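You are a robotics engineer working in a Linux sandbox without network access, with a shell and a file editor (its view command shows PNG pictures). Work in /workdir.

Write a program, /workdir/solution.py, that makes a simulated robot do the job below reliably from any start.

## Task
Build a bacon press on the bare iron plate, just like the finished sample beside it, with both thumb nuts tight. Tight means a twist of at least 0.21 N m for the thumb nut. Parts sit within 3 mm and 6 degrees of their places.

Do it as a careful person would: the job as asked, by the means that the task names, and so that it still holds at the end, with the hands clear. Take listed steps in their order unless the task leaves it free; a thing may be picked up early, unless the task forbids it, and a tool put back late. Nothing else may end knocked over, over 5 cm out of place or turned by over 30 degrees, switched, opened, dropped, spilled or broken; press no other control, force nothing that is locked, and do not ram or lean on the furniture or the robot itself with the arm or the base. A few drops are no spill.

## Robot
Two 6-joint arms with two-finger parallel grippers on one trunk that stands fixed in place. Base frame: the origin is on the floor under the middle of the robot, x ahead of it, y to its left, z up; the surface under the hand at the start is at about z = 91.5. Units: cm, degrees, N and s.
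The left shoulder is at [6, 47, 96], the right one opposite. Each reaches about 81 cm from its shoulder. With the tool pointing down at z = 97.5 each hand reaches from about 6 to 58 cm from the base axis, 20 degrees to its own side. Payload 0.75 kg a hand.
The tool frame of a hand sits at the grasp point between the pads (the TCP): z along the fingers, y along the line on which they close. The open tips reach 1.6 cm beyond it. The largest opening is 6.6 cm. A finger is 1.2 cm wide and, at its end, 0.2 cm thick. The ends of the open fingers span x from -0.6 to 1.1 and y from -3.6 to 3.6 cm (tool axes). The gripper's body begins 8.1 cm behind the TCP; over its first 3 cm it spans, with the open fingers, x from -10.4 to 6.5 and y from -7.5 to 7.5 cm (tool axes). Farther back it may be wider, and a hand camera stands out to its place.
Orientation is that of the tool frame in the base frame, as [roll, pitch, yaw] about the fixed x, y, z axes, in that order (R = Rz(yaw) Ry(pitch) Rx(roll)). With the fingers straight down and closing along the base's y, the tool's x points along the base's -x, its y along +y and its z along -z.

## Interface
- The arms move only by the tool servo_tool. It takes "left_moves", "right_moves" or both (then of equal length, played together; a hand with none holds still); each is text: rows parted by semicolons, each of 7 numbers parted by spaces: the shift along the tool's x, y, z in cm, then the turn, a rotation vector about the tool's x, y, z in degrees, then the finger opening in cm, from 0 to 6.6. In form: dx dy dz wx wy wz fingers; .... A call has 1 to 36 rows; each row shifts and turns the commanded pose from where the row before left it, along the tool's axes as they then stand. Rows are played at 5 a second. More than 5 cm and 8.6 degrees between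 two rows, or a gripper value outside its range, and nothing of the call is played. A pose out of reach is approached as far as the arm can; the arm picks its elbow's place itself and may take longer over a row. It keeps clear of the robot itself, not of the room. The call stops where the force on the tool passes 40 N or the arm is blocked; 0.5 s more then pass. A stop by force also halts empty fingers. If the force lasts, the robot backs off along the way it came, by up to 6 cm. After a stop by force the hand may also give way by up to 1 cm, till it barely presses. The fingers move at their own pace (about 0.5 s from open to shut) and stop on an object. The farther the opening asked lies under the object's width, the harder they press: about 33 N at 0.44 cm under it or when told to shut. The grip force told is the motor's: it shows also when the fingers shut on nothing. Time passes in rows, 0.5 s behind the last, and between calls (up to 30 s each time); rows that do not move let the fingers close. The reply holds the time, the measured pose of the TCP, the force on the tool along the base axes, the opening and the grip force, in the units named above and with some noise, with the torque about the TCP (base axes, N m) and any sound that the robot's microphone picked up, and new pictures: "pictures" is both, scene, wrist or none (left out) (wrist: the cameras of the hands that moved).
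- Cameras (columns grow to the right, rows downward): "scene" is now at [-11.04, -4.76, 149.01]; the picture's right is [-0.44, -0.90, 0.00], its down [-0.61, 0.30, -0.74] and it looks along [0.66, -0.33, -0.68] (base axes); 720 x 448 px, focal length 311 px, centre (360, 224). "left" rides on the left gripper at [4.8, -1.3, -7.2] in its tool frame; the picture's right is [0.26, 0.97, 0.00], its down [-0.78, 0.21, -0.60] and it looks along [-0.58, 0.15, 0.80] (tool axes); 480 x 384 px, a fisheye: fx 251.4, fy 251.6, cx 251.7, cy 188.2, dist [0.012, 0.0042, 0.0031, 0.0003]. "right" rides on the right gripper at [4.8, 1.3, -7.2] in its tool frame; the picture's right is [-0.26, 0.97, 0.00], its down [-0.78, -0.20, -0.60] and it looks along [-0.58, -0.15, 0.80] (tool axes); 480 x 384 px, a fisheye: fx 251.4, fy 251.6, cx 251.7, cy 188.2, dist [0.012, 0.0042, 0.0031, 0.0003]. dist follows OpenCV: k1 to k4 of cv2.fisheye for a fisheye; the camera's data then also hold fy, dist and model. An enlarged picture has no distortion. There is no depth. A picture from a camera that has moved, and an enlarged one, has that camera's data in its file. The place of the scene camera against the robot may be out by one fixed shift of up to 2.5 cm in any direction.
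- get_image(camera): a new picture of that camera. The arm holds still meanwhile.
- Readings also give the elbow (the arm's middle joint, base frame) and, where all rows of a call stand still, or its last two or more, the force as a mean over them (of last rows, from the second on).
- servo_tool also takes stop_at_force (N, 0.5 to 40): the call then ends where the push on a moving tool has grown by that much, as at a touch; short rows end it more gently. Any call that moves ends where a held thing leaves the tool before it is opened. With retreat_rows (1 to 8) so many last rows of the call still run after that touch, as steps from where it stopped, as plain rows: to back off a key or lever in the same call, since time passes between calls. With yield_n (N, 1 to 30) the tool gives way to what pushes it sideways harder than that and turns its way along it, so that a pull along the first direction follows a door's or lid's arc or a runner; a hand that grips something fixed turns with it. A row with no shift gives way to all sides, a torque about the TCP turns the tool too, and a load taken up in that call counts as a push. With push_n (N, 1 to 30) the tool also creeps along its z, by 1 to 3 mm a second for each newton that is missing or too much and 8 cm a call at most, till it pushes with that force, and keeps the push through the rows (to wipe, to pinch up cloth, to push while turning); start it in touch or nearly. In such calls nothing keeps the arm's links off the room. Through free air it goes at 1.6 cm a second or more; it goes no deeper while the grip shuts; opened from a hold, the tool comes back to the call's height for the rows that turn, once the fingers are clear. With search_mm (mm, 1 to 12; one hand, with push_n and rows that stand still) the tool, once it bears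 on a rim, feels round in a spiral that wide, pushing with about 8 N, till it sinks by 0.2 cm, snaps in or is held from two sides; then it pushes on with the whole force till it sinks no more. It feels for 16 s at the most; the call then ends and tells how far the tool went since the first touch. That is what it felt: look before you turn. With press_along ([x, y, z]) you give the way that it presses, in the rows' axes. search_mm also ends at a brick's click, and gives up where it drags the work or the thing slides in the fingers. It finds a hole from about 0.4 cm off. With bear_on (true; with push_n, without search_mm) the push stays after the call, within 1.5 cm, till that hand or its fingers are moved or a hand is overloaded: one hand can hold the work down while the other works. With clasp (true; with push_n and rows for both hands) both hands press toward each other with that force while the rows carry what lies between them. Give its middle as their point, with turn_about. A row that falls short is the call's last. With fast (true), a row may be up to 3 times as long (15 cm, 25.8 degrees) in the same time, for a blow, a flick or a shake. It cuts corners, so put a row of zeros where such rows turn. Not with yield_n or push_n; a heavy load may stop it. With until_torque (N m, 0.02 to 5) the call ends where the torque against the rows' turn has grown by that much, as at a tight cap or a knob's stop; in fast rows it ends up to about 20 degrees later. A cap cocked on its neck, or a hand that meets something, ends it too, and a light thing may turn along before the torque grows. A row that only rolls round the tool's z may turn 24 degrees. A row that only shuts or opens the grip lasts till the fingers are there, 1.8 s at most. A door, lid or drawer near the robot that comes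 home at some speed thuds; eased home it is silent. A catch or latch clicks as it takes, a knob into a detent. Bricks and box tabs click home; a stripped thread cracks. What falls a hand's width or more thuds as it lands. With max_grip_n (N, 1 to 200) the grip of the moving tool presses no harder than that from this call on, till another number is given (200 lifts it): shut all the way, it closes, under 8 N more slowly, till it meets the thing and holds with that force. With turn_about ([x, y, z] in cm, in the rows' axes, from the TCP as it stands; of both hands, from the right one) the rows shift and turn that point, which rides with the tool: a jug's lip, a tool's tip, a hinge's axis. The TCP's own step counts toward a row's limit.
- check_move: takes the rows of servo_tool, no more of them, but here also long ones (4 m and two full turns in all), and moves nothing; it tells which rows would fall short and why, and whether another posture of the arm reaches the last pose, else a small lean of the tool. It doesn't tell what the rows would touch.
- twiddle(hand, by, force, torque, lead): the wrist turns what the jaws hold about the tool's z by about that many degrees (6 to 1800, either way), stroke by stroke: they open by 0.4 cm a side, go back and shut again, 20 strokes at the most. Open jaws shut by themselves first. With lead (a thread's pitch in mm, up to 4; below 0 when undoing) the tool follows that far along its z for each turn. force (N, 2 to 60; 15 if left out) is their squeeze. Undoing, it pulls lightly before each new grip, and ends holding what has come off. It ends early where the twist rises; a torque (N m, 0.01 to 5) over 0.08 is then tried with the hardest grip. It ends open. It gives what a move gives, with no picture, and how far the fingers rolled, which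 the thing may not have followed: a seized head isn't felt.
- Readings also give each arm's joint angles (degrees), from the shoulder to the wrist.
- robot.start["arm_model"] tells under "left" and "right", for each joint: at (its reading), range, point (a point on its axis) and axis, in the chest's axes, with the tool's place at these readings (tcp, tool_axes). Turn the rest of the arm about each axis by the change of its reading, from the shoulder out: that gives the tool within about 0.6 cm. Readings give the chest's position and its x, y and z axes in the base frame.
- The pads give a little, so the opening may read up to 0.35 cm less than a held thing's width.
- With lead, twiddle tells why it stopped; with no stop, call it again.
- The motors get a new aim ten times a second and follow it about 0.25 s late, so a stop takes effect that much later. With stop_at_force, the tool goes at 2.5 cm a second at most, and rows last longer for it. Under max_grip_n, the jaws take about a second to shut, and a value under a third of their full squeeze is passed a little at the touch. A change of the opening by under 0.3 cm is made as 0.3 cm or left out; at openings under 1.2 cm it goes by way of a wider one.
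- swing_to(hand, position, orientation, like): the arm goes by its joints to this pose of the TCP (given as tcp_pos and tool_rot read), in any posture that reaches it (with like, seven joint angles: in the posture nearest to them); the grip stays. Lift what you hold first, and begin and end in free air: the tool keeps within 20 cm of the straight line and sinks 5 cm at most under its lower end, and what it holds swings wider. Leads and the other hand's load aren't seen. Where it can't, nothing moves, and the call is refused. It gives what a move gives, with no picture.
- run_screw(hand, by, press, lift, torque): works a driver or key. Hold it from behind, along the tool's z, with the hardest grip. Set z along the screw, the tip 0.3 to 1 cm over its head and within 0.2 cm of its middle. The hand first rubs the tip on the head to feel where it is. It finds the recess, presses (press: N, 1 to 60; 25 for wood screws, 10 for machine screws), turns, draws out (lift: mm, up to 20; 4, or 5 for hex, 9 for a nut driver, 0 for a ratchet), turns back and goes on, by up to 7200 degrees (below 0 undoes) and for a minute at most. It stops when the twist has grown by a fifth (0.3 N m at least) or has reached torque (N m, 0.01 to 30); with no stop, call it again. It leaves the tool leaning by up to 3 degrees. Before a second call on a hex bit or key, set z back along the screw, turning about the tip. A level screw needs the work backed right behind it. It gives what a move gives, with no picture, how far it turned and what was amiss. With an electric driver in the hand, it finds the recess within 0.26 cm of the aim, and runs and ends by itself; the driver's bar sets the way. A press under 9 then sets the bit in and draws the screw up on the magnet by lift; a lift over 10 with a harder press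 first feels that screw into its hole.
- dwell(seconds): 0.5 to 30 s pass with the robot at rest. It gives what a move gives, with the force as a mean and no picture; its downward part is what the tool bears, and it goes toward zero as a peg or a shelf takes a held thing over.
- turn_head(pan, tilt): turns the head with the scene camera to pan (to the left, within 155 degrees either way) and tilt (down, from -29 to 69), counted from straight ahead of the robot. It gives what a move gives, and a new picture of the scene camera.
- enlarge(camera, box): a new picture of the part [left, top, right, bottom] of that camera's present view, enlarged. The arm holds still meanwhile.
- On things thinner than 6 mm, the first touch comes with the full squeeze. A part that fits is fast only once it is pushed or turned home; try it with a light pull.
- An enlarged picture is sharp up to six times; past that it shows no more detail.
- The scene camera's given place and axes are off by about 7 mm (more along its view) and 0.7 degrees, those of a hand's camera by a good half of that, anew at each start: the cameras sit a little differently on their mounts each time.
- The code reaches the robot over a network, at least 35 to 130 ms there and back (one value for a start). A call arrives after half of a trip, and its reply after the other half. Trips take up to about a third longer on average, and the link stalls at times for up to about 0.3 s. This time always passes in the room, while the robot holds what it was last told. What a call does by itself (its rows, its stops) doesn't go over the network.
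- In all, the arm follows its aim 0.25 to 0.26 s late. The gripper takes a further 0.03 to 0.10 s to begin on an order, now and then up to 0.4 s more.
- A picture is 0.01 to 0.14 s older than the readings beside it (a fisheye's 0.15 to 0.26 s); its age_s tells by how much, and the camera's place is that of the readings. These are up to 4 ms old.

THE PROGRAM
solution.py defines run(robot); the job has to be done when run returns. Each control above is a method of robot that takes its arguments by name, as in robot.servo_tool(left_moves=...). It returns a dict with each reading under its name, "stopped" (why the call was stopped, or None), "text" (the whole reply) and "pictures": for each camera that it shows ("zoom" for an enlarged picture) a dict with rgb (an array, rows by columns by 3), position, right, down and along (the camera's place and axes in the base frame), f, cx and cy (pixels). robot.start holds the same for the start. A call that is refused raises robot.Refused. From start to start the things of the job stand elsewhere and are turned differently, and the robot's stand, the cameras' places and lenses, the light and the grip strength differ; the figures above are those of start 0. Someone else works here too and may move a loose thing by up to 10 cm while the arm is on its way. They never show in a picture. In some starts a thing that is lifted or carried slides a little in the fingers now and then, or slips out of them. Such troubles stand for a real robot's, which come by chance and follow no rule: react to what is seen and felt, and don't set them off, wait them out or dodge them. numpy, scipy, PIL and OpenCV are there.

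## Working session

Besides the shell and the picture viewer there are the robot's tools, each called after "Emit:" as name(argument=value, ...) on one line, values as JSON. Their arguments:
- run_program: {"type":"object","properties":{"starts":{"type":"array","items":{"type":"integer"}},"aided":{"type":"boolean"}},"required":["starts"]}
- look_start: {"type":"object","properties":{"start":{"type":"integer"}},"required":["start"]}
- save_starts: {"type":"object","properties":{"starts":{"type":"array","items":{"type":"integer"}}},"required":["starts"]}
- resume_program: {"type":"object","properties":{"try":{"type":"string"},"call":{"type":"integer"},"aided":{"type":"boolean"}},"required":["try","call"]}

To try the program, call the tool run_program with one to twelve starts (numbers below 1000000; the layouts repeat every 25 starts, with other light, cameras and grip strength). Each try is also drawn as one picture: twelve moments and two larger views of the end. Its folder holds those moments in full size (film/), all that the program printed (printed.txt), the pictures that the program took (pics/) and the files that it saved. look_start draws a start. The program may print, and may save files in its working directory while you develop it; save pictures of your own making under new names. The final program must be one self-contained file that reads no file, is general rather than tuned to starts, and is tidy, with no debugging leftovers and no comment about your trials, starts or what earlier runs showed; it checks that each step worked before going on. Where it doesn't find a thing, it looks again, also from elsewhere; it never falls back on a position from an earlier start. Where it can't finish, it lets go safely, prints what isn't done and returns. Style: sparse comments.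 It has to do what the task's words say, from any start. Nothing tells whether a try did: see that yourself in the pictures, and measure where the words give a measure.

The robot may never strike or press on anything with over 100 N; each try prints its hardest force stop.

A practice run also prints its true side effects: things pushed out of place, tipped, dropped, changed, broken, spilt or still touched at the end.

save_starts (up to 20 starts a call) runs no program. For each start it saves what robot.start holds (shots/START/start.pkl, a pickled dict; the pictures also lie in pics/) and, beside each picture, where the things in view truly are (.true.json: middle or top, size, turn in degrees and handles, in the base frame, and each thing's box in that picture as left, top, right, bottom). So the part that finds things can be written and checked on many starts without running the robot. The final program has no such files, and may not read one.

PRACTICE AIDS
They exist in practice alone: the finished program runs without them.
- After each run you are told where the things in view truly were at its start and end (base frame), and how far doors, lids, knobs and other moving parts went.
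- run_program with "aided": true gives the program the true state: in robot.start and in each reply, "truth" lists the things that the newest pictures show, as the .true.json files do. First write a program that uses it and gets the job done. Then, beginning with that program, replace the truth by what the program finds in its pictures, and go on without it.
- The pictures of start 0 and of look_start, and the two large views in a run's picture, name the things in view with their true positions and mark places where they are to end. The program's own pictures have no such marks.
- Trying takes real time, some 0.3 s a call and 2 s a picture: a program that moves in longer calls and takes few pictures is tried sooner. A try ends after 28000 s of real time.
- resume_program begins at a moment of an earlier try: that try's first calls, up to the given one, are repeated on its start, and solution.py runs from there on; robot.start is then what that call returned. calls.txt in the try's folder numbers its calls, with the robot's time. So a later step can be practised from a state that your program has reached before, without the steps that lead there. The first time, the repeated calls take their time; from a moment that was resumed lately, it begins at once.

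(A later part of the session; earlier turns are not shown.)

```bash
cd /workdir; cat src/d_arm.py src/e_survey.py src/f_watch.py
```

```text
# ---------------------------------------------------------------- arms

JOINTS = [0, 1, 3, 4, 5, 6]
STICKING = np.array([[-0.12, 0, -0.3, -0.12, -0.35, -0.15], [0.12, 0.15, 0.65, 0.12, 0.15, 0.15]]) * DEG
SAG = 0.048 * DEG  # what the shoulder needs on top of that to lift the arm, for each cm of reach
SPARED = np.array([0, 0.6, 0, 0.3, 0, 0]) * DEG  # smaller moves of these joints are left to the others
LADEN = np.array([[0, 0, -0.6, 0, 0, 0], [0, -0.15, -0.7, 0, 0, 0]]) * DEG  # more lead for carrying the weight
# Elbow angles. Near full stretch the joints' friction reads as a large force, the more so with the weight.
STRAIGHTEST, STRAIGHTEST_LADEN, EASY = 38 * DEG, 53 * DEG, 13 * DEG


def about_y(a):
    return np.array([[np.cos(a), 0, np.sin(a)], [0, 1, 0], [-np.sin(a), 0, np.cos(a)]])


def about_z(a):
    return np.array([[np.cos(a), -np.sin(a), 0], [np.sin(a), np.cos(a), 0], [0, 0, 1]])


class Arm:
    """One arm. q is what the motors read, order is what they were told, locate() is where the tool truly is."""

    def __init__(self, robot, side, belief):
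        self.robot, self.side, self.belief = robot, side, belief
        start, model = robot.start, robot.start['arm_model'][side]
        points, angles = np.array(model['point']), np.array(model['at']) * DEG
        self.shoulder = points[1] + start['chest position']
        upper = about_z(-heading(points[5] - points[1])) @ (points[3] - points[1])
        self.bend = np.arctan2(upper[0], upper[2]) - angles[1]
        self.upper, self.fore, self.hand = np.linalg.norm([upper, points[5] - points[3], model['tcp'] - points[5]], axis=1)
        self.ends = (np.array(model['range'])[JOINTS] + [1.5, -1.5]) * DEG
        self.limits = self.ends + np.array([3.5, -3.5]) * DEG
        self.limits[2:5] = [STRAIGHTEST, self.limits[2, 1]], [-80 * DEG, 80 * DEG], [20 * DEG, self.limits[4, 1]]
        self.read(start)
        self.order, self.opening = self.q.copy(), min(self.width, 6.6)
        self.learnt = np.zeros((2, 6))
        self.held, self.origin, self.calibrated = None, None, False
        self.home = pose(self.shoulder + [24, 0, 23], facing(0))

        self.lens = View(start['pictures'][side])
        self.mount, self.offsets, self.base = ((side, name) for name in ('mount', 'offsets', 'base'))
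        self.told_mount = inv(self.forward(self.q)) @ camera_pose(start['pictures'][side])
        belief.reset(self.mount, self.told_mount, [0.4] * 3 + [0.3 * DEG] * 3)
        belief.reset(self.offsets, np.zeros(6), np.array([1, 1, 1, 2.5, 2.5, 3]) * DEG)
        belief.reset(self.base, pose(), [0.2, 0.2, 0.3] + [0.05 * DEG] * 3)

    def forward(self, q):
        turn, fore = about_z(q[0]), about_y(q[1] + q[2])
        wrist = self.shoulder + turn @ (self.upper * about_y(q[1] + self.bend)[:, 2] + self.fore * fore[:, 2])
        R = turn @ fore @ about_z(q[3]) @ about_y(q[4]) @ about_z(q[5])
        return pose(wrist + self.hand * R[:, 2], R)

    def backward(self, T):
        w = T[:3, 3] - self.hand * T[:3, 2] - self.shoulder
        d, pitch = np.linalg.norm(w), np.arctan2(np.hypot(w[0], w[1]), w[2])
        above, below = (np.arccos(np.clip((a * a + d * d - b * b) / (2 * a * d), -1, 1))
                        for a, b in ((self.upper, self.fore), (self.fore, self.upper)))
        R = (about_z(heading(w)) @ about_y(pitch + below)).T @ T[:3, :3]
        return np.array([heading(w), pitch - above - self.bend, above + below + self.bend,
                         heading(R[:, 2]), np.arccos(np.clip(R[2, 2], -1, 1)), np.arctan2(R[2, 1], -R[2, 0])])

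    def locate(self, values=None, q=None):
        values = values or self.belief.value
        return values[self.base] @ self.forward((self.q if q is None else q) + values[self.offsets])

    def camera(self, values=None):
        return self.locate(values) @ (values or self.belief.value)[self.mount]

    def joints_for(self, T):
        return wrap(self.backward(inv(self.belief.value[self.base]) @ T) - self.belief.value[self.offsets])

    def reaches(self, T, spare=0.0, laden=False):
        q, spare = self.joints_for(T), spare * DEG * np.array([0, 0, 1, 1, 1, 2])
        within = np.all((q > self.limits[:, 0] + spare) & (q < self.limits[:, 1] - spare))
        return bool(within) and not (laden and q[2] < STRAIGHTEST_LADEN)

    def radius(self, xy):
        return np.linalg.norm(np.asarray(xy)[..., :2] - self.shoulder[:2], axis=-1)

    def outward(self, xy):
        return heading(np.asarray(xy)[:2] - self.shoulder[:2])

    @property
    def laden(self):
        return bool(self.held) and self.held.kind == 'weight'

    @property
    def holds(self):
        return bool(self.held) and self.width > self.held.shape.width - 0.5

    def raised(self, T, level, laden=False):
        """The pose lifted to a level over the table, and drawn in or straightened so that elbow and wrist are at ease."""
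        rise, least = max(0.0, TABLE + level - T[2, 3]), STRAIGHTEST_LADEN if laden or self.laden else STRAIGHTEST
        elbow = np.clip(self.joints_for(T)[2] + 1.5 * DEG * rise, least, least + EASY)
        inward = -np.r_[unit(self.outward(T[:3, 3] - self.hand * T[:3, 2])), 0]
        T = shifted(T, UP * rise)
        for _ in range(300):
            q = self.joints_for(T)
            if q[4] > self.limits[4, 1]:
                T = pose(T[:3, 3], rot(np.cross(UP, inward) * DEG) @ T[:3, :3])
            elif q[2] < elbow - 1e-6 and self.radius(T[:3, 3]) > 20:
                T = shifted(T, 0.25 * inward)
            else:
                break
        return T

    def read(self, reply):
        R = Rotation.from_euler('xyz', reply[self.side + '_tool_rot'], degrees=True).as_matrix()
        self.q = self.backward(pose(reply[self.side + '_tcp_pos'], R))
        self.width = reply[self.side + '_gripper_width']
        self.twist = -float(np.dot(reply[self.side + '_ft_torque'], R[:, 2]))

    def picture(self, box=None):
        if box is None:
            picture = self.robot.get_image(camera=self.side)['pictures'][self.side]
        else:
            picture = self.robot.enlarge(camera=self.side, box=[int(v) for v in box])['pictures']['zoom']
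        self.q = self.backward(camera_pose(picture) @ inv(self.told_mount))
        return picture

    def rows_between(self, a, b):
        twist = between(self.forward(a), self.forward(b))
        rolls_only = np.allclose(a[:5], b[:5])
        if np.linalg.norm(twist[:3]) < 4.95 and np.linalg.norm(twist[3:]) < (23.9 if rolls_only else 8.5) * DEG:
            return [np.r_[twist[:3], twist[3:] / DEG, self.opening]]
        return self.rows_between(a, (a + b) / 2) + self.rows_between((a + b) / 2, b)

    def play(self, orders, **options):
        """Sends joint orders as rows. Returns why the arm stopped early, if it did."""
        orders, before = [np.clip(order, *self.ends.T) for order in orders], self.q
        rows = [row for a, b in zip([self.order] + orders, orders) for row in self.rows_between(a, b)]
        for i in range(0, len(rows), 36):
            text = ';'.join(' '.join('%.4f' % v for v in row) for row in rows[i:i + 36])
            reply = self.robot.servo_tool(**{self.side + '_moves': text}, **options)
            self.read(reply)
            stopped = reply['stopped'] or 'out of reach' in reply['text'] and 'out of reach'
            if stopped:
                break
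        stopped = stopped or np.abs(self.q - orders[-1]).max() > 9 * DEG and 'far from its aim'
        self.order = self.q if stopped else orders[-1]
        posture = np.abs(self.q - before)[:5].max()
        self.belief.loosen(self.offsets, np.full(6, 0.1 * DEG) * np.sqrt(posture))
        return stopped

    def band(self, q):
        """How far ahead each joint must be ordered to move down (first row) or up (second row)."""
        band = STICKING + self.learnt + LADEN * self.laden
        band[0, 1] -= SAG * (1.3 if self.laden else 1) * self.radius(self.forward(q)[:3, 3])
        return band

    def follow(self, path, learn=True, press=False):
        """Goes through joint positions, ordering each joint as far ahead as its friction needs."""
        lead, way, run = self.order - self.q, np.zeros(6, int), np.zeros(6)
        orders, last = [], self.q
        for q in path:
            moves = np.abs(q - last) > 0.03 * DEG
            turn = np.where(moves, np.sign(q - last), way).astype(int)
            run = np.where(turn == way, run, 0) + np.where(moves, np.abs(q - last), 0)
            way, last = turn, np.where(moves, q, last)
            lead = np.where(way == 0, lead, self.band(q)[(way + 1) // 2, range(6)])
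            if press:
                lead[1] = max(lead[1], self.band(q)[:, 1].mean())
            orders.append(q + lead)
        stopped = self.play(orders + orders[-1:])
        if stopped:
            raise Setback('the %s arm stopped (%s)' % (self.side, stopped))
        if learn:
            miss = np.clip(path[-1] - self.q, -1.5 * DEG, 1.5 * DEG) * (way != 0)
            self.learnt += 0.5 * miss * np.where(np.array([way < 0, way > 0]), 1, 0.7 * (run > 1.5 * DEG))
            middle, spread = self.learnt.mean(0), np.diff(self.learnt, axis=0) / 2
            self.learnt = middle + np.array([[-1], [1]]) * np.clip(spread, *np.outer([-0.1, 0.3], [1, 3, 2, 1, 1, 1]) * DEG)

    def pace(self, a, b, stride):
        """Joint positions on the way from a to b, about a stride of the tool apart."""
        poses = [self.forward(a + (b - a) * t) for t in np.linspace(0, 1, 7)]
        steps = np.array([between(A, B) for A, B in zip(poses, poses[1:])])
        count = 6 * max(np.linalg.norm(steps[:, :3], axis=1).max() / stride,
                        np.linalg.norm(steps[:, 3:], axis=1).max() / (7.5 * DEG))
        return list(np.linspace(a, b, int(np.ceil(count)) + 1)[1:])

    def slide(self, T, stride=1.5, **options):
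        """Moves the tool in a straight line."""
        A = self.locate()
        twist = between(A, T)
        count = int(max(1, np.ceil(np.linalg.norm(twist[:3]) / stride), np.ceil(np.linalg.norm(twist[3:]) / (6 * DEG))))
        poses = [A @ step(twist * t) for t in np.linspace(0, 1, count + 1)[1:]]
        if not self.reaches(T, -3):
            raise Setback('a move is out of the %s arm\'s reach' % self.side)
        self.follow([self.joints_for(P) for P in poses], **options)

    def lift(self, rise, stride=1.5):
        """Goes straight up, or up and inward where the arm is too short for that."""
        T = shifted(self.locate(), rise * UP)
        if self.reaches(T, -3):
            self.slide(T, stride)
        else:
            self.follow(self.pace(self.q, self.joints_for(self.raised(self.locate(), T[2, 3] - TABLE)), stride))

    def inch(self, T, point):
        """A short, exact move. Returns by how much the given point of the tool misses its place."""
        q = self.joints_for(T)
        spared = np.abs(q - self.q) < SPARED
        at = pose(point)
        J = np.stack([between(T @ at, self.locate(q=q + e) @ at) for e in 1e-4 * np.eye(6)], 1) / 1e-4
        J = J / np.array([0.02, 0.02, 0.04, 0.5 * DEG, 0.5 * DEG, 0.15 * DEG])[:, None]
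        q[~spared] += np.linalg.lstsq(J[:, ~spared], J[:, spared] @ (q - self.q)[spared], rcond=None)[0]
        q[spared] = self.q[spared]
        self.follow(self.pace(self.q, q, 0.4) or [q])
        return apply(self.locate(), point) - apply(T, point)

    def settle(self, T, point, across, along=0.25):
        """Inches up to T. Returns how far too high the point stays, as when the hand stands on something."""
        learnt = self.learnt.copy()
        for _ in range(4):
            miss = self.inch(T, point)
            if np.hypot(*miss[:2]) < across and abs(miss[2]) < along:
                break
        if miss[2] > along:
            self.learnt = learnt
            self.relax()
        return miss[2]

    def roll(self, angle, stride, **options):
        """Turns the last joint alone. Returns why it stopped early, if it did."""
        count = int(np.ceil(abs(angle - self.order[5]) / stride))
        return self.play([np.r_[self.order[:5], a] for a in np.linspace(self.order[5], angle, count + 1)[1:]], **options)

    def relax(self):
        """Takes the strain off the joints, so that the arm stays put when it lets go."""
        order = self.q + self.band(self.q).mean(0)
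        self.play([order, order])

    def grip(self, opening):
        self.opening = opening
        self.play([self.order])


# ---------------------------------------------------------------- the view from the head

WORK_LOW, WORK_HIGH = np.array([24.0, -68.0]), np.array([69.0, 38.0])
# Brightness against the table top, and the log ratios of red to green and of green to blue.
COLOURS = {'plate': (0.17, 0.05, 0.06), 'sample': (0.17, 0.05, 0.06), 'weight': (0.35, 0.02, 0.01),
           'shield': (0.41, 0.47, 0.36), 'grip': (0.33, 0.25, 0.23), 'spacer': (0.7, 0.0, 0.0),
           'ferrule': (0.5, 0.2, 0.62), 'nut': (0.46, 0.21, 0.66), 'table': (0.95, 0.0, 0.0)}


def bearings(kind):
    """The yaws at which a small part has to be tried."""
    return [0.0] if SHAPES[kind].round else np.arange(0, 360 if kind == 'lying nut' else 180, 30) * DEG


def stitched(tiles, f, low, high):
    """One picture, with the table top equally bright all over, from enlarged parts of one view."""
    size = np.ceil((high - low) * f).astype(int)
    rays = low + (lattice((0, 0), size - 1, 1).reshape(*size, 2).swapaxes(0, 1) + 0.5) / f
    total, weights = np.zeros((*size[::-1], 3), np.float32), np.full((*size[::-1], 1), 1e-6, np.float32)
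    for tile in tiles:
        view = View(tile)
        U = view.centre + view.f * rays
        rgb = view.sample(view.rgb, U).astype(np.float32)
        weight = np.clip(np.minimum(U, view.size - 1 - U).min(-1, keepdims=True), 0, 30).astype(np.float32)
        shared = (weight[..., 0] > 0) & (weights[..., 0] > 1)
        gain = (total / weights)[shared].sum() / rgb[shared].sum() if shared.any() else 1.0
        total += gain * rgb * weight
        weights += weight
    rgb = total / weights
    grey = rgb.min(2)
    white = np.median(rgb[grey > 0.8 * np.percentile(grey, 90)], axis=0)
    return {'rgb': rgb * (200 / white), 'f': f, 'cx': -low[0] * f, 'cy': -low[1] * f}


class Overview(View):
    """The stitched picture of the work area, and the search for things in it."""

    def __init__(self, picture, camera):
        super().__init__(picture)
        self.camera = camera
        logs = np.log((cv2.GaussianBlur(self.rgb, (0, 0), 1.0) + 2) / 200)
        self.colour = np.dstack([np.log(np.exp(logs).mean(2)), -np.diff(logs, axis=2)])
        self.bare = cv2.morphologyEx((self.likeness('table') > 0.3).astype(np.uint8), cv2.MORPH_OPEN, np.ones((5, 5)))
        _, labels, stats, _ = cv2.connectedComponentsWithStats(self.bare)
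        top = (labels == 1 + stats[1:, cv2.CC_STAT_AREA].argmax()).astype(np.uint8)
        self.table = cv2.fillConvexPoly(np.zeros_like(top), cv2.convexHull(cv2.findNonZero(top)), 1)
        self.unclaimed = self.table > 0
< truncated lines 287-301 >
...able, X - 3.5 * UP) > 0)

    def solids(self, blocks, T):
        return [apply(inv(self.camera()) @ T, block.solid) for block in blocks]

    def claim(self, shape, T):
        self.unclaimed &= ~self.cover(self.solids(shape.blocks, T), 2)

    def fit(self, kind, shape, T, sigma):
        """The sighting of a shape near the pose T, with its place in the room and its merit."""
        hidden = self.cover(self.solids(shape.stack, T)) | ~self.unclaimed & (self.table > 0)
        found = Sighting(self, shape, inv(self.camera()) @ T, np.diag(sigma ** 2), lambda X, pixels: hidden[pixels])
        found.kind, found.place = kind, self.camera() @ found.T
        face = self.cover([apply(found.T, shape.solids[0])], 0) & ~hidden
        colour = self.likeness(kind)[face].mean() if face.any() else 0.0
        found.merit = found.score * min(1.0, colour / 0.35, found.seen / 0.45)
        return found

    def find_long(self, kind, shape):
        """The best sighting of a bar or a plate: a patch of its colour first, then its edges."""
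        cell = 1 / 3
        grid = lattice(WORK_LOW, WORK_HIGH, cell)
        grid = np.c_[grid, np.full(len(grid), TABLE + 0.7 * shape.height)].reshape(len(np.unique(grid[:, 0])), -1, 3)
        patch = self.at(self.likeness(kind) * self.unclaimed, grid).astype(np.float32)
        near = lattice((-12, -12), (12, 12), cell).reshape(73, 73, 2)
        yaws, answers = np.arange(0, 180, 7.5) * DEG, []
        for yaw in yaws:
            beyond = (np.abs(near @ about_z(yaw)[:2, :2]) - [shape.length / 2, shape.width / 2]).max(2)
            inner, band = beyond < 0, (beyond > 0.8) & (beyond < 2)
            answers.append(cv2.filter2D(patch, -1, inner / inner.sum() - 0.7 * band / band.sum(),
                                        borderType=cv2.BORDER_CONSTANT))
        answers, fits = np.array(answers), []
        for _ in range(1 if kind == 'plate' else 2):
            k, i, j = np.unravel_index(answers.argmax(), answers.shape)
            fits.append(self.fit(kind, shape, flat(grid[i, j], yaws[k]), on_top(1.0, 5)))
            answers[:, np.linalg.norm(grid - grid[i, j], axis=2) < 5] = -1
        return max(fits, key=lambda fit: fit.merit)

    def specks(self):
        """Rays to small things that nothing known accounts for."""
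        grey = np.float32(self.tone.min(2))
        gx, gy = (cv2.Sobel(grey, -1, *d, scale=1 / 8) * self.unclaimed for d in ((1, 0), (0, 1)))
        size = np.sqrt(gx ** 2 + gy ** 2) + 4
        xx, xy, yy = (cv2.GaussianBlur(a * b / size ** 2, (0, 0), 10) for a, b in ((gx, gx), (gx, gy), (gy, gy)))
        corner = (xx + yy) / 2 - np.hypot((xx - yy) / 2, xy)
        v, u = np.nonzero((corner == cv2.dilate(corner, np.ones((15, 15)))) & (corner > 0.006) & self.unclaimed)
        order = np.argsort(-corner[v, u])[:25]
        return self.rays(np.c_[u, v][order]) @ self.camera()[:3, :3].T

    def find_small(self, kinds):
        """Sightings of small parts, the best first and none on top of another."""
        fits, eye = [], self.camera()[:3, 3]
        for ray in self.specks():
            for kind in kinds:
                shape = SHAPES[kind]
                xy = (eye + ray * (TABLE + 0.7 * shape.height - eye[2]) / ray[2])[:2]
                if np.all((xy > WORK_LOW - 6) & (xy < WORK_HIGH + 3)):
                    doubt = on_top(0.8, 0 if shape.round else 12)
                    fits += [self.fit(kind, shape, flat(xy, yaw), doubt) for yaw in bearings(kind)]
        best = []
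        for fit in sorted(fits, key=lambda fit: -fit.merit):
            if fit.merit > 0.42 and all(np.linalg.norm((fit.place - other.place)[:2, 3]) > 1.8 for other in best):
                best.append(fit)
        return best


# ---------------------------------------------------------------- keeping track of things

# The stack as on the sample, from below: part, place along the plate, height of its underside.
STEPS = [('weight', 0, 1.2), ('spacer', -STUD_X, 2.4), ('spacer', STUD_X, 2.4), ('shield', 0, 5.1),
         ('ferrule', -STUD_X, 6.1), ('ferrule', STUD_X, 6.1), ('grip', 0, 7.7),
         ('nut', -STUD_X, 9.7), ('nut', STUD_X, 9.7)]


def doubt(T, across, along, turn):
    """The covariance that remains for a pose T in a camera, however well its edges fit."""
    ray = T[:3, :3].T @ T[:3, 3] / np.linalg.norm(T[:3, 3])
    floor = np.diag([across ** 2] * 3 + [(turn * DEG) ** 2] * 3)
    floor[:3, :3] += along ** 2 * np.outer(ray, ray)
    return floor


class Watcher:
    """Knows where things are, from the head camera and the hand cameras."""

    def __init__(self, robot):
        self.robot, self.belief = robot, Belief()
        self.arms = self.right, self.left = [Arm(robot, side, self.belief) for side in ('right', 'left')]
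        self.things = [Thing(self.belief, kind) for kind in ['plate', 'sample'] + [row[0] for row in STEPS]]
        self.plate, self.sample, self.mounted = *self.things[:2], []
        self.tips = {x: Thing(self.belief, 'tip') for x in (-STUD_X, STUD_X)}
        for x, tip in self.tips.items():
            tip.put(pose((x, 0, STUD_TOP - tip.shape.height)), np.zeros(6), self.plate)
        picture = robot.turn_head(pan=-10, tilt=45)['pictures']['scene']
        self.head, self.told_head, self.overview = View(picture), camera_pose(picture), None
        self.belief.reset('scene', self.told_head, [1.6] * 3 + [0.7 * DEG] * 3)

    def standing(self, *apart):
        return [thing for thing in self.things if thing.known and thing.carrier not in self.arms and thing not in apart]

    def stack_height(self):
        return max([SLAB] + [row[2] + SHAPES[row[0]].height for row in STEPS[:len(self.mounted)]])

    def survey(self):
        """Looks over the whole work area with the head camera."""
        X = apply(inv(self.told_head), lattice((*WORK_LOW + 2, TABLE), (*WORK_HIGH - 2, TABLE + 2), 200))
        low, high = (X[:, :2] / X[:, 2:]).min(0), (X[:, :2] / X[:, 2:]).max(0)
        half, tiles = 0.4 * self.head.size / self.head.size[0], []
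        for middle in lattice((low + half) / half, (high - half) / half, 1.85) * half:
            U = np.clip(self.head.centre + self.head.f * middle, self.head.f * half, self.head.size - self.head.f * half)
            box = [int(v) for v in np.r_[U - self.head.f * half, U + self.head.f * half]]
            tiles.append(self.robot.enlarge(camera='scene', box=box)['pictures']['zoom'])
        self.overview = Overview(stitched(tiles, 900, low, high), lambda values=None: (values or self.belief.value)['scene'])
        self.search(self.overview, [thing for thing in self.things if thing.carrier is None])

    def scan(self, arm, thing):
        """Searches a hand camera's whole view for a thing."""
        tile, eye = arm.picture((90, 50, 410, 306)), arm.camera()[:3, 3]
        corners = View(tile).rays([(0, 0), tile['rgb'].shape[1::-1]])[:, :2]
        view = Overview(stitched([tile], 15 * (eye[2] - TABLE), *corners), arm.camera)
        view.unclaimed &= ~view.cover(self.finger_solids(arm), 5)
        for other in self.standing():
            view.claim(other.shape, other.locate())
        self.search(view, [thing])

    def search(self, view, things):
        """Finds things again where they were, or else anywhere in the view."""
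        shapes, missing = {**SHAPES, 'plate': plate(self.stack_height())}, list(things)

        def accept(thing, found):
            thing.kind = found.kind
            thing.put(found.place, on_top(10, 30))
            self.belief.update(lambda values: inv(view.camera(values)) @ thing.locate(values), found,
                               doubt(found.T, 0.15, 1.0, 1.0))
            view.claim(shapes[thing.kind], thing.locate())
            missing.remove(thing)

        for thing in sorted((t for t in things if t.known), key=lambda t: t.xy[0]):
            found = view.fit(thing.kind, shapes[thing.kind], thing.locate(), on_top(0.4, 2))
            if found.merit > 0.38:
                accept(thing, found)
        for thing in [t for t in missing if not t.shape.small]:
            found = max((view.find_long(kind, shapes[kind]) for kind in thing.kinds), key=lambda fit: fit.merit)
            if thing.known and found.place[:3, 0] @ thing.locate()[:3, 0] < 0:
                found = view.fit(found.kind, shapes[found.kind], found.place @ HALF_TURN, on_top(0.4, 2))
            if found.merit > 0.38:
                accept(thing, found)
        for _ in range(2):
            kinds = sorted({kind for thing in missing if thing.shape.small for kind in thing.kinds})
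            for found in view.find_small(kinds) if kinds else []:
                alike = [thing for thing in missing if found.kind in thing.kinds]
                if alike:
                    accept(min(alike, key=lambda t: np.linalg.norm(t.xy - found.place[:2, 3]) if t.known else 0), found)

    def lose(self, thing):
        thing.known, thing.doubtful, thing.carrier = False, True, None
        self.mounted = [part for part in self.mounted if part is not thing]

    def finger_solids(self, arm):
        return [apply(inv(self.belief.value[arm.mount]), finger_solid(sign, arm.width)) for sign in (-1, 1)]

    def screen(self, arm, view, thing):
        """A test for which points of a thing the hand or other things hide from the hand camera."""
        camera, others = arm.camera(), self.standing(thing, thing.carrier)
        solids = self.finger_solids(arm)
        if arm.held not in (None, thing):
            solids.append(apply(inv(camera) @ arm.held.locate(), arm.held.shape.blocks[0].solid))
        mask = view.cover(solids, int(view.f / 70))

        def hidden(X, pixels):
            shares = np.maximum(1 - np.arange(0.5, 14, 0.5) / np.linalg.norm(X, axis=1, keepdims=True), 0)
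            rays = apply(camera, X[:, None] * shares[..., None])
            return np.any([mask[pixels]] + [other.distance(rays).min(1) < 0.1 for other in others], axis=0)
        return hidden

    def expect(self, arm, thing):
        def model(values):
            return inv(arm.camera(values)) @ thing.locate(values)
        T, J = self.belief.predict(model)
        return model, T, 1.5 ** 2 * J @ self.belief.P @ J.T

    def sight(self, arm, view, thing, least=0.4):
        """Fits a thing in a hand camera's view, and takes that in if the fit is good."""
        model, T, cov = self.expect(arm, thing)
        distance = np.linalg.norm(T[:3, 3])
        floor = doubt(T, 0.003 * distance, 0.04 * distance / min(thing.shape.length, 6), 2.0 if thing.shape.small else 0.3)
        found = Sighting(view, thing.shape, T, cov + floor, self.screen(arm, view, thing))
        good = found.score > least and found.seen > 0.17
        if good:
            self.belief.update(model, found, floor)
        return good

    def picture_of(self, arm, thing):
        """The hand camera's view, enlarged round the thing if that is small."""
        if not thing.shape.small:
            return View(arm.picture())
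        _, T, cov = self.expect(arm, thing)
        U = arm.lens.pixels(apply(T, thing.shape.blocks[0].solid))
        margin = 8 + 2.5 * arm.lens.f * np.sqrt(np.trace(cov[:3, :3])) / np.linalg.norm(T[:3, 3])
        half = np.clip(np.ptp(U, axis=0).max() / 2 + margin, 90 if thing.name == 'nut' else 50, 130)
        middle = np.clip(U.mean(0), half, arm.lens.size - half)
        return View(arm.picture(np.r_[middle - half, middle + half]))

    def look(self, arm, thing):
        """Takes a picture of a thing and tells whether it is where it should be."""
        return self.sight(arm, self.picture_of(arm, thing), thing)

    def identify(self, arm, part):
        """Sees which way up a part lies, and tells whether it is there at all."""
        view, camera, fits = self.picture_of(arm, part), arm.camera(), []
        hidden = self.screen(arm, view, part)
        for kind in part.kinds:
            for yaw in bearings(kind) if part.shape.small else [yaw_of(part.locate())]:
                T = inv(camera) @ flat(part.xy, yaw)
                cov = np.diag(on_top(0.8, 0 if SHAPES[kind].round else 12) ** 2) + doubt(T, 0.1, 0.3, 1.0)
                fits.append((kind, Sighting(view, SHAPES[kind], T, cov, hidden)))
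        part.kind, found = max(fits, key=lambda fit: fit[1].score * min(1.0, fit[1].seen / 0.5))
        W = camera @ found.T
        part.put(flat(W[:2, 3], yaw_of(W)), on_top(0.5, 4))
        return self.sight(arm, view, part)

    def in_sight(self, arm, thing):
        T = inv(arm.camera()) @ thing.locate()
        return contour(arm.lens, thing.shape, T, self.screen(arm, arm.lens, thing))[3] > 0.6

    def viewpoints(self, arm, T, studs):
        """Poses beside T, one for each of the studs, from which the hand camera would tell most about their tips."""
        q, views, chosen = arm.q, [], []
        for shift in lattice((-3, -9, 0), (6, 9, 0), 3):
            P = shifted(T, about_z(heading(T[:3, 0])) @ shift)
            if arm.reaches(P, 10, arm.laden):
                arm.q = arm.joints_for(P)
                seen_as = inv(arm.camera()) @ self.plate.locate()
                U, N, J, seen = contour(arm.lens, self.plate.shape, seen_as, self.screen(arm, arm.lens, self.plate))
                A = np.einsum('ni,nij->nj', N, J)
                views.append((0.005 * np.linalg.norm(shift) + 3 * max(0, 0.23 - seen), P, 240 * A.T @ A / max(len(U), 60)))
        arm.q = q
        tips = np.vstack([np.c_[np.eye(3), -np.cross(np.eye(3), [x, 0, STUD_TOP])][:2] for x in studs])
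        known = np.diag(np.array([0.5, 0.5, 0.3, 0.5 * DEG, 0.5 * DEG, 1 * DEG]) ** -2)
        while views and len(chosen) < len(studs):
            best = np.argmin([cost + np.sqrt(np.trace(tips @ np.linalg.inv(known + H) @ tips.T)) for cost, _, H in views])
            _, P, H = views.pop(best)
            chosen, known = chosen + [P], known + H
        return chosen or [T]

    def look_around(self, arm):
        """Learns the arm's errors from all that its camera shows. Returns how many things that was."""
        view, eye = View(arm.picture()), arm.camera()[:3, 3]
        near = [thing for thing in self.standing() if np.linalg.norm(thing.xy - eye[:2]) < 42]
        count = 0
        for thing in sorted(near, key=lambda t: (t.shape.small, np.linalg.norm(t.xy - eye[:2]))):
            middle = arm.lens.pixels(apply(inv(arm.camera()), thing.locate()[:3, 3]))
            usable = thing.kind != 'sample' and not thing.doubtful and (count or not thing.shape.small)
            if usable and view.inside(middle, 35):
                count += self.sight(arm, view, thing, 0.5)
        return count

    def look_at_fingers(self, arm):
        def model(values):
            return inv(values[arm.mount])
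        T, J = self.belief.predict(model)
        found = Sighting(View(arm.picture()), finger_edges(arm.width), T, 1.5 ** 2 * J @ self.belief.P @ J.T)
        if found.score > 0.55:
            self.belief.update(model, found, doubt(T, 0.05, 0.12, 0.6))
        return found.score > 0.55
```

```bash
cd /workdir; cat src/g_plan.py src/h_build.py
```

```text
# ---------------------------------------------------------------- planning

# Height of the finger tips over a part's underside, and how far up the pads its middle lies.
HOLDS = {'weight': (0.25, 0.45), 'shield': (0.2, 0.4), 'grip': (0.45, 0.6), 'spacer': (1.2, 0.8),
         'ferrule': (0.4, 0.6), 'nut': (0.5, 0.5), 'plate': (1.2, 0.8),
         'lying spacer': (0.25, 0.5), 'lying ferrule': (0.3, 0.5), 'lying nut': (0.5, 0.55),
         'upturned nut': (0.2, 0.4), 'lying grip': (1.2, 0.6)}
# Turning a toppled part over: what it becomes, the hand's lean as it takes it, and its lean and tilt as it lets go.
RIGHTING = {'lying spacer': ('spacer', 50, -36, 0), 'lying ferrule': ('ferrule', 42, -28, 0),
            'lying nut': ('nut', 45, -30, 0), 'upturned nut': ('lying nut', 50, -38, 0), 'lying grip': ('grip', 0, 0, 44)}
LEANS = np.array([0, 15, -15, 30, 45]) * DEG
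TILTS = {'weight': 5 * DEG, 'shield': 6 * DEG, 'grip': 15 * DEG}
HOVER, CRUISE = STUD_TOP + 1.3, 17.0
STATION = 33.0, 47.5  # distances from the shoulder at which a stud can be worked on from straight above

Grasp = namedtuple('Grasp', 'cost arm yaw lean tilt')


def cheapest(options):
    return min((option for option in options if option), key=lambda option: option[0], default=None)


def holding(kind, W, yaw, lean, tilt=0.0):
    """The tool's pose when it holds a part that stands at W."""
    tip, depth = HOLDS[kind]
    R, pad = facing(yaw, lean, tilt), 0.1 if kind == 'nut' and not lean else 0.35
    rise = tip + depth * np.cos(lean) + 0.55 * abs(np.sin(lean)) + 0.45 * SHAPES[kind].width * abs(np.sin(tilt))
    return pose(W[:3, 3] + UP * rise - R @ [pad, 0, FINGER_TIP - depth], R)


def backed(T, kind):
    return T @ pose((0, 0, -9 if kind == 'plate' else -SHAPES[kind].height - 2.2))


def opening_for(kind):
    return 4.0 if kind == 'plate' else min(6.6, SHAPES[kind].width + 1.6)


def line(A, B, count):
    return [A @ step(between(A, B) * t) for t in np.linspace(0, 1, count)]


class Planner(Watcher):
    """Chooses grasps, free places and the plate's way, by reach and by clearance."""

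    def room(self, poses, opening, load=None, apart=()):
        """The least gap between things and the hand, or a load given as points in the tool frame."""
        fingers = [finger(s, opening, z) for s in (-1, 1) for z in np.linspace(FINGER_TIP, -6, 8)]
        cloud = np.vstack([GRIPPER_BODY] + fingers + ([] if load is None else [load]))
        X = np.array([apply(T, cloud) for T in poses])
        bulk = np.broadcast_to(0.6 * (np.arange(len(cloud)) < len(GRIPPER_BODY)), X.shape[:2])
        low = X[..., 2] < TABLE + 15
        gaps = [thing.distance(X[low]) - bulk[low] for thing in self.standing(*apart)]
        return min(np.min(gaps, initial=3.0), X[bulk > 0][:, 2].min() - TABLE - 0.6)

    def descent(self, arm, T, laden=False):
        return [arm.locate(q=q) for q in arm.pace(arm.joints_for(arm.raised(T, CRUISE, laden)), arm.joints_for(T), 2.0)]

    def room_to_hold(self, arm, thing, W, yaw, lean, tilt):
        """The clearance for taking a thing at W or leaving it there; negative if that cannot be done."""
        T = holding(thing.kind, W, yaw, lean, tilt)
        back, laden = backed(T, thing.kind), thing.kind == 'weight'
        if not (arm.reaches(T, 5, laden) and arm.reaches(back, 5)):
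            return -1.0
        apart = () if thing is self.plate else (thing,)
        gap = self.room(line(T, back, 5) + self.descent(arm, back), opening_for(thing.kind), apart=apart)
        if gap > 0 and apart:
            load = apply(inv(T) @ flat(W[:2, 3], yaw), thing.shape.foot)
            gap = min(gap, self.room(self.descent(arm, T, laden), thing.shape.width, load, apart))
        return gap

    def room_to_right(self, arm, part, W, yaw, lean, tilt):
        """The end that points away from the hand is turned down; of a nut, that has to be the collar."""
        wrong = part.kind == 'lying nut' and np.cos(yaw - yaw_of(W)) < 0
        return -1.0 if wrong else self.room_to_hold(arm, part, W, yaw, lean, tilt)

    def grasp(self, arm, thing, W, lean, tilt=0.0, clearance=None):
        """The grasp at this lean with much clearance and little roll, or None."""
        outward, options = arm.outward(W[:2, 3]), []
        turns = np.arange(-150, 151, 15) * DEG
        if not thing.shape.round and thing is not self.plate:
            turns = wrap(yaw_of(W) - outward + np.array([0, np.pi]))
        for turn in sorted(turns, key=abs):
            angles = outward + turn, lean, -tilt if turn > 0 else tilt
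            gap = (clearance or self.room_to_hold)(arm, thing, W, *angles)
            if gap > 0.25:
                options.append(Grasp(2 * max(0, 1.5 - gap) + 0.3 * abs(turn) + 5 * abs(lean) + 4 * bool(tilt), arm, *angles))
            if gap > 1.5:
                break
        return cheapest(options)

    def righting_grasp(self, arm, part, W):
        return self.grasp(arm, part, W, RIGHTING[part.kind][1] * DEG, clearance=self.room_to_right)

    def on_stud(self, x, height):
        return self.plate.locate() @ pose((x, 0, height))

    def room_to_mount(self, arm, part, W, yaw, lean, tilt):
        heights = np.linspace(max(W[2, 3], TABLE + 3.4), TABLE + HOVER, 5)
        poses = [holding(part.kind, flat(W[:2, 3], z=z), yaw, lean, tilt) for z in heights]
        reached = all(arm.reaches(T, 1, part.kind == 'weight') for T in poses)
        return self.room(poses, opening_for(part.kind), apart=[part] + self.mounted) if reached else -1.0

    def plan_mount(self, part, x, seat):
        """(cost, part, grasp, grasp on the stud) if the right arm can take the part and mount it in one go."""
        plans = []
        for lean in LEANS[:1 if part.kind == 'nut' else 3]:
            take = self.grasp(self.right, part, part.locate(), lean)
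            leave = take and self.grasp(self.right, part, self.on_stud(x, seat), lean, clearance=self.room_to_mount)
            plans.append(leave and (take.cost + leave.cost, part, take, leave))
        return cheapest(plans)

    def spots(self, part, lane):
        """Free places on the table as (cost, pose); the cheap ones are in easy reach of the right arm."""
        grid, spots = lattice(WORK_LOW, WORK_HIGH - [9, 0], 2.0), []
        far = self.right.radius(grid)
        away = np.linalg.norm(grid - part.xy, axis=1)
        cost = 0.5 * np.maximum(far - 49, 0) + np.maximum(36 - far, 0) + 0.08 * away
        cost += 0.2 * np.clip(grid[:, 1] + 32, 0, 20) * bool(lane)
        origins = np.c_[grid, np.full(len(grid), TABLE)][:, None]
        for yaw in [0] if part.shape.round else np.arange(0, 180, 22.5) * DEG:
            X = origins + part.shape.foot @ about_z(yaw).T
            gaps = [thing.distance(X) - 1.5 * (thing.shape.width > 9) for thing in self.standing(part)]
            gaps += [self.plate.shape.blocks[0].distance(apply(inv(P), X)) - 2 for P in lane]
            gap = np.min(gaps, axis=(0, 2))
            free = (gap > 1.8) & (away > 3) & self.overview.on_table(X - [2, 0, 0]).all(1)
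            free &= self.overview.at(self.overview.bare, X).mean(1) > 0.8
            spots += [(cost[i] + 1.5 * max(0, 4.5 - gap[i]), flat(grid[i], yaw)) for i in np.nonzero(free)[0]]
        return sorted(spots, key=lambda spot: spot[0])

    def later_cost(self, part, W):
        """What it will cost the right arm to fetch the part from W."""
        if part.kind in RIGHTING:
            grasps = [self.righting_grasp(self.right, part, T) for T in (W, W @ HALF_TURN)]
            return max(grasp.cost if grasp else 20.0 for grasp in grasps)
        for k, lean in enumerate(LEANS):
            grasp = self.grasp(self.right, part, W, lean)
            if grasp:
                return grasp.cost + 3 * (k > (0 if part.kind == 'nut' else 2))
        return 20.0

    def plan_spot(self, arm, part, spots, lean, tilt=0.0):
        """(cost, pose, grasp) of the best of the spots at which the arm can leave the part, or None."""
        best, tries = None, 200 if part.kind in RIGHTING else 25
        for cost, W in spots:
            if best and (cost + 5 * abs(lean) + 1 > best[0] or tries < 0):
                break
            leave = arm.radius(W[:2, 3]) < 58 + 22 * abs(lean) and self.grasp(arm, part, W, lean, tilt)
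            if leave:
                best, tries = cheapest([best, (cost + leave.cost + self.later_cost(part, W), W, leave)]), tries - 1
        return best

    def plan_relay(self, part, lane):
        """(cost, grasp, spot, grasp there) for moving a part to a better place, or None."""
        spots, plans, W = self.spots(part, lane), [], part.locate()
        for arm in self.arms:
            for lean in LEANS:
                take = self.grasp(arm, part, W, lean) or self.grasp(arm, part, W, lean, TILTS.get(part.kind, 0.0))
                best = cheapest(plans)
                if take and spots and not (best and best[0] < take.cost + spots[0][0] + 5 * abs(lean) + 1):
                    leave = self.plan_spot(arm, part, spots, lean)
                    plans.append(leave and (take.cost + leave[0], take, *leave[1:]))
        return cheapest(plans)

    def plan_righting(self, part, lane):
        """The same for turning a toppled part over on the way."""
        takes = [take for arm in self.arms for take in [self.righting_grasp(arm, part, part.locate())] if take]
        toppled_kind, (part.kind, _, lean, tilt) = part.kind, RIGHTING[part.kind]
        spots = self.spots(part, lane)
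        leaves = [self.plan_spot(take.arm, part, spots, lean * DEG, tilt * DEG) for take in takes]
        part.kind = toppled_kind
        return cheapest(leave and (take.cost + leave[0], take, *leave[1:]) for take, leave in zip(takes, leaves))

    def in_station(self, P, spare=0.0):
        far = self.right.radius(apply(P, [[-STUD_X, 0, 0], [STUD_X, 0, 0]]))
        return STATION[0] + spare < far.min() and far.max() < STATION[1] - spare

    def sweep(self, x, shift):
        """Poses that the plate may take when it is pulled by a stud, keeping its bearing or trailing behind."""
        P, stud, poses = self.plate.locate(), self.on_stud(x, 0)[:3, 3], []
        slant = wrap(heading(P[:3, 3] - stud) - heading(-shift))
        for t in np.linspace(0, 1, int(np.linalg.norm(shift) / 3) + 2)[1:]:
            turn = 2 * np.arctan(np.tan(slant / 2) * np.exp(-t * np.linalg.norm(shift) / 12)) - slant
            poses += [pose(stud + t * shift, about_z(a)) @ pose(-stud) @ P for a in (0, turn)]
        return poses

    def lanes(self, studs):
        """Ways to pull the plate into the station, as (stud, shift, swept poses, parts in the way), the best first."""
        others, slab, lanes = self.standing(self.plate, *self.mounted), self.plate.shape.blocks[0], []
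        feet = np.vstack([apply(thing.locate(), thing.shape.foot) for thing in others])
        owners = np.repeat(np.arange(len(others)), [len(thing.shape.foot) for thing in others])
        grid = lattice(WORK_LOW, WORK_HIGH, 1.5)
        for goal in grid[np.abs(self.right.radius(grid) - np.mean(STATION)) < 6]:
            for x in studs:
                shift = np.r_[goal - self.on_stud(x, 0)[:2, 3], 0]
                poses = self.sweep(x, shift)
                rim = np.array([apply(P, self.plate.shape.foot) - [1.5, 0, 0] for P in poses[-2:]])
                if not all(self.in_station(P, 1.0) for P in poses[-2:]) or not self.overview.on_table(rim).all():
                    continue
                gaps = np.array([slab.distance(apply(inv(P), feet)) for P in poses])
                before = slab.distance(apply(inv(self.plate.locate()), feet))
                close = (gaps.min(0) < np.minimum(2.0, before - 0.3)) | (gaps[-2:].min(0) < np.minimum(3.0, before - 0.3))
                blocking = [others[i] for i in np.unique(owners[close])]
                if all(thing.kind != 'sample' for thing in blocking):
                    cost = np.linalg.norm(shift) + 7 * len(blocking) + 0.5 * max(0, poses[-1][1, 3] + 24)
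                    lanes.append((cost, x, shift, poses, blocking))
        return [lane[1:] for lane in sorted(lanes, key=lambda lane: lane[0])]

    def plan_pull(self, W, grasps, shift):
        """(cost, grasp, shift) for as much of the shift as one hold on the stud at W allows, or None."""
        shifts, plans = np.linspace(0, min(1, 18 / np.linalg.norm(shift)), 6)[1:, None] * shift, []
        for grasp in grasps:
            T = holding('plate', W, grasp.yaw, grasp.lean)
            done = np.cumprod([grasp.arm.reaches(P, 3) and grasp.arm.reaches(backed(P, 'plate'))
                               and self.room([P], 4.0, apart=[self.plate] + self.mounted) > 0.8
                               for P in (shifted(T, d) for d in shifts)]).sum()
            plans.append(done > 1 and (grasp.cost + 2 * (grasp.arm is self.left) - 2 * done, grasp, shifts[done - 1]))
        return cheapest(plans)


# ---------------------------------------------------------------- handling

IN_HAND = np.array([0.08, 0.08, 0.1, 1 * DEG, 1 * DEG, 1 * DEG])
SLIPPED = np.array([0.05, 0.05, 0.2, 2 * DEG, 2 * DEG, 0.5 * DEG])


class Handler(Planner):
    """Moves the arms about, and takes, leaves and pulls things."""

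    def travel(self, arm, goal):
        """Goes up, across and down, and slows at the end."""
        stride = 2.5 if arm.laden else 4.0
        start, end = (arm.joints_for(arm.raised(T, CRUISE)) for T in (arm.locate(), goal))
        across = [arm.joints_for(arm.raised(arm.locate(q=q), CRUISE)) for q in arm.pace(start, end, stride)]
        path = [arm.q] + arm.pace(arm.q, start, stride) + across + arm.pace(end, arm.joints_for(goal), stride)
        arm.follow(path[1:-1] + [path[-1] + (path[-2:][0] - path[-1]) * share for share in (0.4, 0.12, 0)])

    def go_home(self, but=None):
        for arm in self.arms:
            if arm is not but and np.linalg.norm((arm.locate() - arm.home)[:3, 3]) > 7:
                self.travel(arm, arm.home)

    def overlook(self, arm, xy, turn=0, lean=0):
        """Points the hand camera at a spot from high up, from a side that is turned so far against the shoulder's."""
        yaw, back = arm.outward(xy) + turn * DEG, np.clip(arm.radius(xy) - 20, 2, 13)
        T = arm.raised(pose((*xy - back * unit(yaw), TABLE), facing(yaw, lean * DEG)), CRUISE)
        self.travel(arm, pose(T[:3, 3], facing(heading(xy - T[:2, 3]), lean * DEG)))

    def calibrate(self, arm):
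        """Measures the hand camera against the fingers, and the joints against the things on the table."""
        marks = [thing for thing in self.standing(self.sample, self.plate) if not thing.shape.small] or [self.plate]
        if not marks[0].known:
            raise Setback('the head camera shows too little')
        nearest, seen, arm.opening = min(marks, key=lambda thing: arm.radius(thing.xy)), 0, 3.0
        second = self.plate if self.plate.known else nearest
        for thing, turn, lean in ((nearest, 0, 0), (second, 0, 15), (nearest, 65, 0), (nearest, -65, 0)):
            self.overlook(arm, thing.xy, turn, lean)
            arm.calibrated = arm.calibrated or self.look_at_fingers(arm)
            seen += bool(self.look_around(arm))
        arm.calibrated = arm.calibrated and seen > 1
        if not arm.calibrated:
            raise Setback('the %s hand camera shows too little' % arm.side)

    def ready(self, arm):
        """Whether a plan for the arm can go ahead; a first use is spent on calibration."""
        return arm.calibrated or self.calibrate(arm)

    def visit(self, xy, turn=0):
        """Brings the nearer hand's camera to bear on a spot. Returns that arm."""
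        arm = min(self.arms, key=lambda arm: arm.radius(xy) + 15 * (arm is self.left))
        self.go_home(but=arm)
        self.ready(arm)
        arm.opening = 6.6
        self.overlook(arm, xy, turn)
        self.look_around(arm)
        return arm

    def examine(self, part):
        """Has a close look at a part that may have toppled."""
        if not any(self.identify(self.visit(part.xy, turn), part) for turn in (0, 60, -60)):
            self.lose(part)
            raise Setback('the %s cannot be made out' % part.name)
        part.doubtful = False

    def scout(self, thing):
        """Looks for a missing thing with the hand cameras: behind the tall things first, then all over the table."""
        views = [(tall.xy, turn) for tall in (self.plate, self.sample) if tall.known for turn in (-75, 75)]
        for xy, turn in views + [(xy, 0) for xy in lattice(WORK_LOW + 12, WORK_HIGH - 14, 27)]:
            self.scan(self.visit(xy, turn), thing)
            if thing.known:
                break

    def require(self, arm, thing):
        """Looks at a thing, once more with wider doubt if need be, and gives it up as moved if it is not there."""
        if self.look(arm, thing):
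            return
        self.belief.loosen(thing, on_top(0.5, 3))
        self.belief.loosen(arm.offsets, np.full(6, 0.3 * DEG))
        if not self.look(arm, thing):
            if thing is not self.plate:
                self.lose(thing)
            raise Setback('the %s is not where it was' % thing.name)

    def close_on(self, thing, place, grasp):
        """Brings the fingers round a thing, whose grasped spot is place(), and shuts them."""
        _, arm, yaw, lean, tilt = grasp

        def aim():
            along = yaw + wrap(yaw_of(place()) - yaw, np.pi)
            return holding(thing.kind, place(), yaw if thing.shape.round or thing is self.plate else along, lean, tilt)

        arm.opening = opening_for(thing.kind)
        self.travel(arm, backed(aim(), thing.kind))
        for _ in range(3):
            self.require(arm, thing)
            off = between(arm.locate(), backed(aim(), thing.kind))
            if np.linalg.norm(off[:2]) < 0.6 and np.linalg.norm(off[3:]) < 3 * DEG:
                break
            arm.slide(backed(aim(), thing.kind))
        arm.slide(aim() @ pose((0, 0, -0.9)))
        self.look(arm, thing)
        slack = 0.5 if thing is self.plate else 0.2
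        if arm.settle(aim(), (0, 0, 1), 0.7 * slack, slack) > slack + 0.45:
            raise Setback('the fingers do not get down to the %s' % thing.name)
        self.shut(arm, thing)

    def shut(self, arm, thing):
        arm.grip(0.0)
        if abs(arm.width + 0.1 - (0.6 if thing is self.plate else thing.shape.width)) > 0.4:
            raise Setback('the fingers missed the %s' % thing.name)

    def take(self, part, grasp):
        part.doubtful = True
        self.close_on(part, part.locate, grasp)
        arm, T, W = grasp.arm, grasp.arm.locate(), part.locate()
        held = inv(T) @ flat(part.xy, heading(np.cross(T[:3, 1], UP)), W[2, 3]) @ pose(R=rot([grasp.tilt, 0, 0]))
        held[1, 3] = 0
        if (T @ held)[:3, 0] @ W[:3, 0] < 0:
            held = held @ HALF_TURN
        part.put(held, IN_HAND * (4 if grasp.tilt else 1), arm)
        arm.held, arm.origin = part, (W, grasp)
        self.load_changed(arm, part)
        arm.lift(3.0, 1.0)
        self.check_held(arm)
        part.doubtful = False

    def load_changed(self, arm, part):
        if part.kind == 'weight':
            self.belief.loosen(arm.offsets, np.array([0, 0.4, 0.4, 0.2, 0.4, 0]) * DEG)

    def see_held(self, arm):
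        """Measures how the part now sits between the fingers. Returns whether it could."""
        for sigma in (SLIPPED, 4 * SLIPPED):
            self.belief.loosen(arm.held, sigma)
            if arm.holds and self.look(arm, arm.held):
                return True
        return False

    def check_held(self, arm):
        if not self.see_held(arm):
            raise Setback('the %s has slipped' % arm.held.name)

    def setting(self, part, W, yaw):
        """The tool's pose that puts the held part at W, with the hand turned near yaw."""
        tool = inv(self.belief.value[part])
        turn = wrap(yaw - heading(-(W @ tool)[:3, 0]))
        return W @ pose(R=about_z(turn if part.shape.round else np.pi * np.round(turn / np.pi))) @ tool

    def let_go(self, arm, T, sigma, carrier=None):
        part, arm.held = arm.held, None
        part.put(T, sigma, carrier)
        arm.grip(opening_for(part.kind))
        self.load_changed(arm, part)

    def put_down(self, W, grasp, righting=False):
        """Leaves the held part on the table: the same way up as it was, or else turned over."""
        arm, part = grasp.arm, grasp.arm.held

        def aim(gap):
            R = facing(grasp.yaw, grasp.lean, grasp.tilt) if righting else self.setting(part, W, grasp.yaw)[:3, :3]
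            X = apply(pose(R=R) @ self.belief.value[part], np.vstack(part.shape.solids + part.shape.lines))
            return pose(np.r_[W[:2, 3] - (X.min(0) + X.max(0))[:2] / 2, TABLE + gap - X[:, 2].min()], R)

        self.travel(arm, arm.raised(aim(0), 5.0))
        if not self.see_held(arm) and not arm.holds:
            raise Setback('the %s has slipped' % part.name)
        arm.slide(aim(0.5), 1.0)
        arm.slide(aim(-0.15), 0.3, learn=False)
        self.let_go(arm, flat(W[:2, 3], grasp.yaw if righting else yaw_of(part.locate())), on_top(0.4, 3))
        arm.slide(backed(arm.locate(), part.kind))
        if righting:
            part.kind, part.doubtful = RIGHTING[part.kind][0], True
        else:
            self.require(arm, part)

    def relay(self, part, lane=()):
        """Moves a part to a better place, turning it over if it has toppled. Returns whether there was a way."""
        righting = part.kind in RIGHTING and self.plan_righting(part, lane)
        plan = righting or self.plan_relay(part, lane)
        if plan and self.ready(plan[1].arm):
            self.take(part, plan[1])
            self.put_down(*plan[2:], bool(righting))
        return bool(plan)

    def set_aside(self, arm):
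        plan = self.plan_spot(arm, arm.held, self.spots(arm.held, ()), arm.origin[1].lean)
        self.put_down(*plan[1:] if plan else arm.origin)

    def pull(self, x, grasp, shift):
        self.close_on(self.plate, lambda: self.on_stud(x, self.stack_height()), grasp)
        arm, T = grasp.arm, grasp.arm.locate()
        arm.slide(shifted(T, shift), 0.8, learn=False)
        self.plate.put(shifted(self.plate.locate(), (arm.locate() - T)[:3, 3] * [1, 1, 0]), on_top(1, 15))
        arm.grip(opening_for('plate'))
        arm.slide(backed(arm.locate(), 'plate'))

    def fetch_plate(self):
        """One step toward having the plate where the right hand can work on it: clear its way, or pull it."""
        studs = {x: self.on_stud(x, self.stack_height()) for x in (-STUD_X, STUD_X)}
        grasps = {x: [grasp for arm in self.arms for lean in LEANS for grasp in [self.grasp(arm, self.plate, W, lean)] if grasp]
                  for x, W in studs.items()}
        stuck = set()
        for x, shift, lane, blocking in self.lanes([x for x in studs if grasps[x]]):
            for part in [] if stuck.issuperset(blocking) else sorted(blocking, key=lambda part: self.right.radius(part.xy)):
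                if part not in stuck and self.relay(part, lane):
                    return
                stuck.add(part)
            plan = not blocking and self.plan_pull(studs[x], grasps[x], shift)
            if plan:
                return self.ready(plan[1].arm) and self.pull(x, *plan[1:])
        raise Setback('there is no way to bring the plate within reach')

    def recover(self):
        """Frees the hands after a setback, keeping hold of what they still carry."""
        for arm in self.arms:
            if arm.held and not arm.holds:
                self.lose(arm.held)
                arm.held = None
            if not arm.held and not arm.opening:
                arm.grip(min(6.6, arm.width + 1.6))
            if arm.locate()[2, 3] < TABLE + HOVER + 2:
                arm.lift(TABLE + HOVER + 3 - arm.locate()[2, 3])
```

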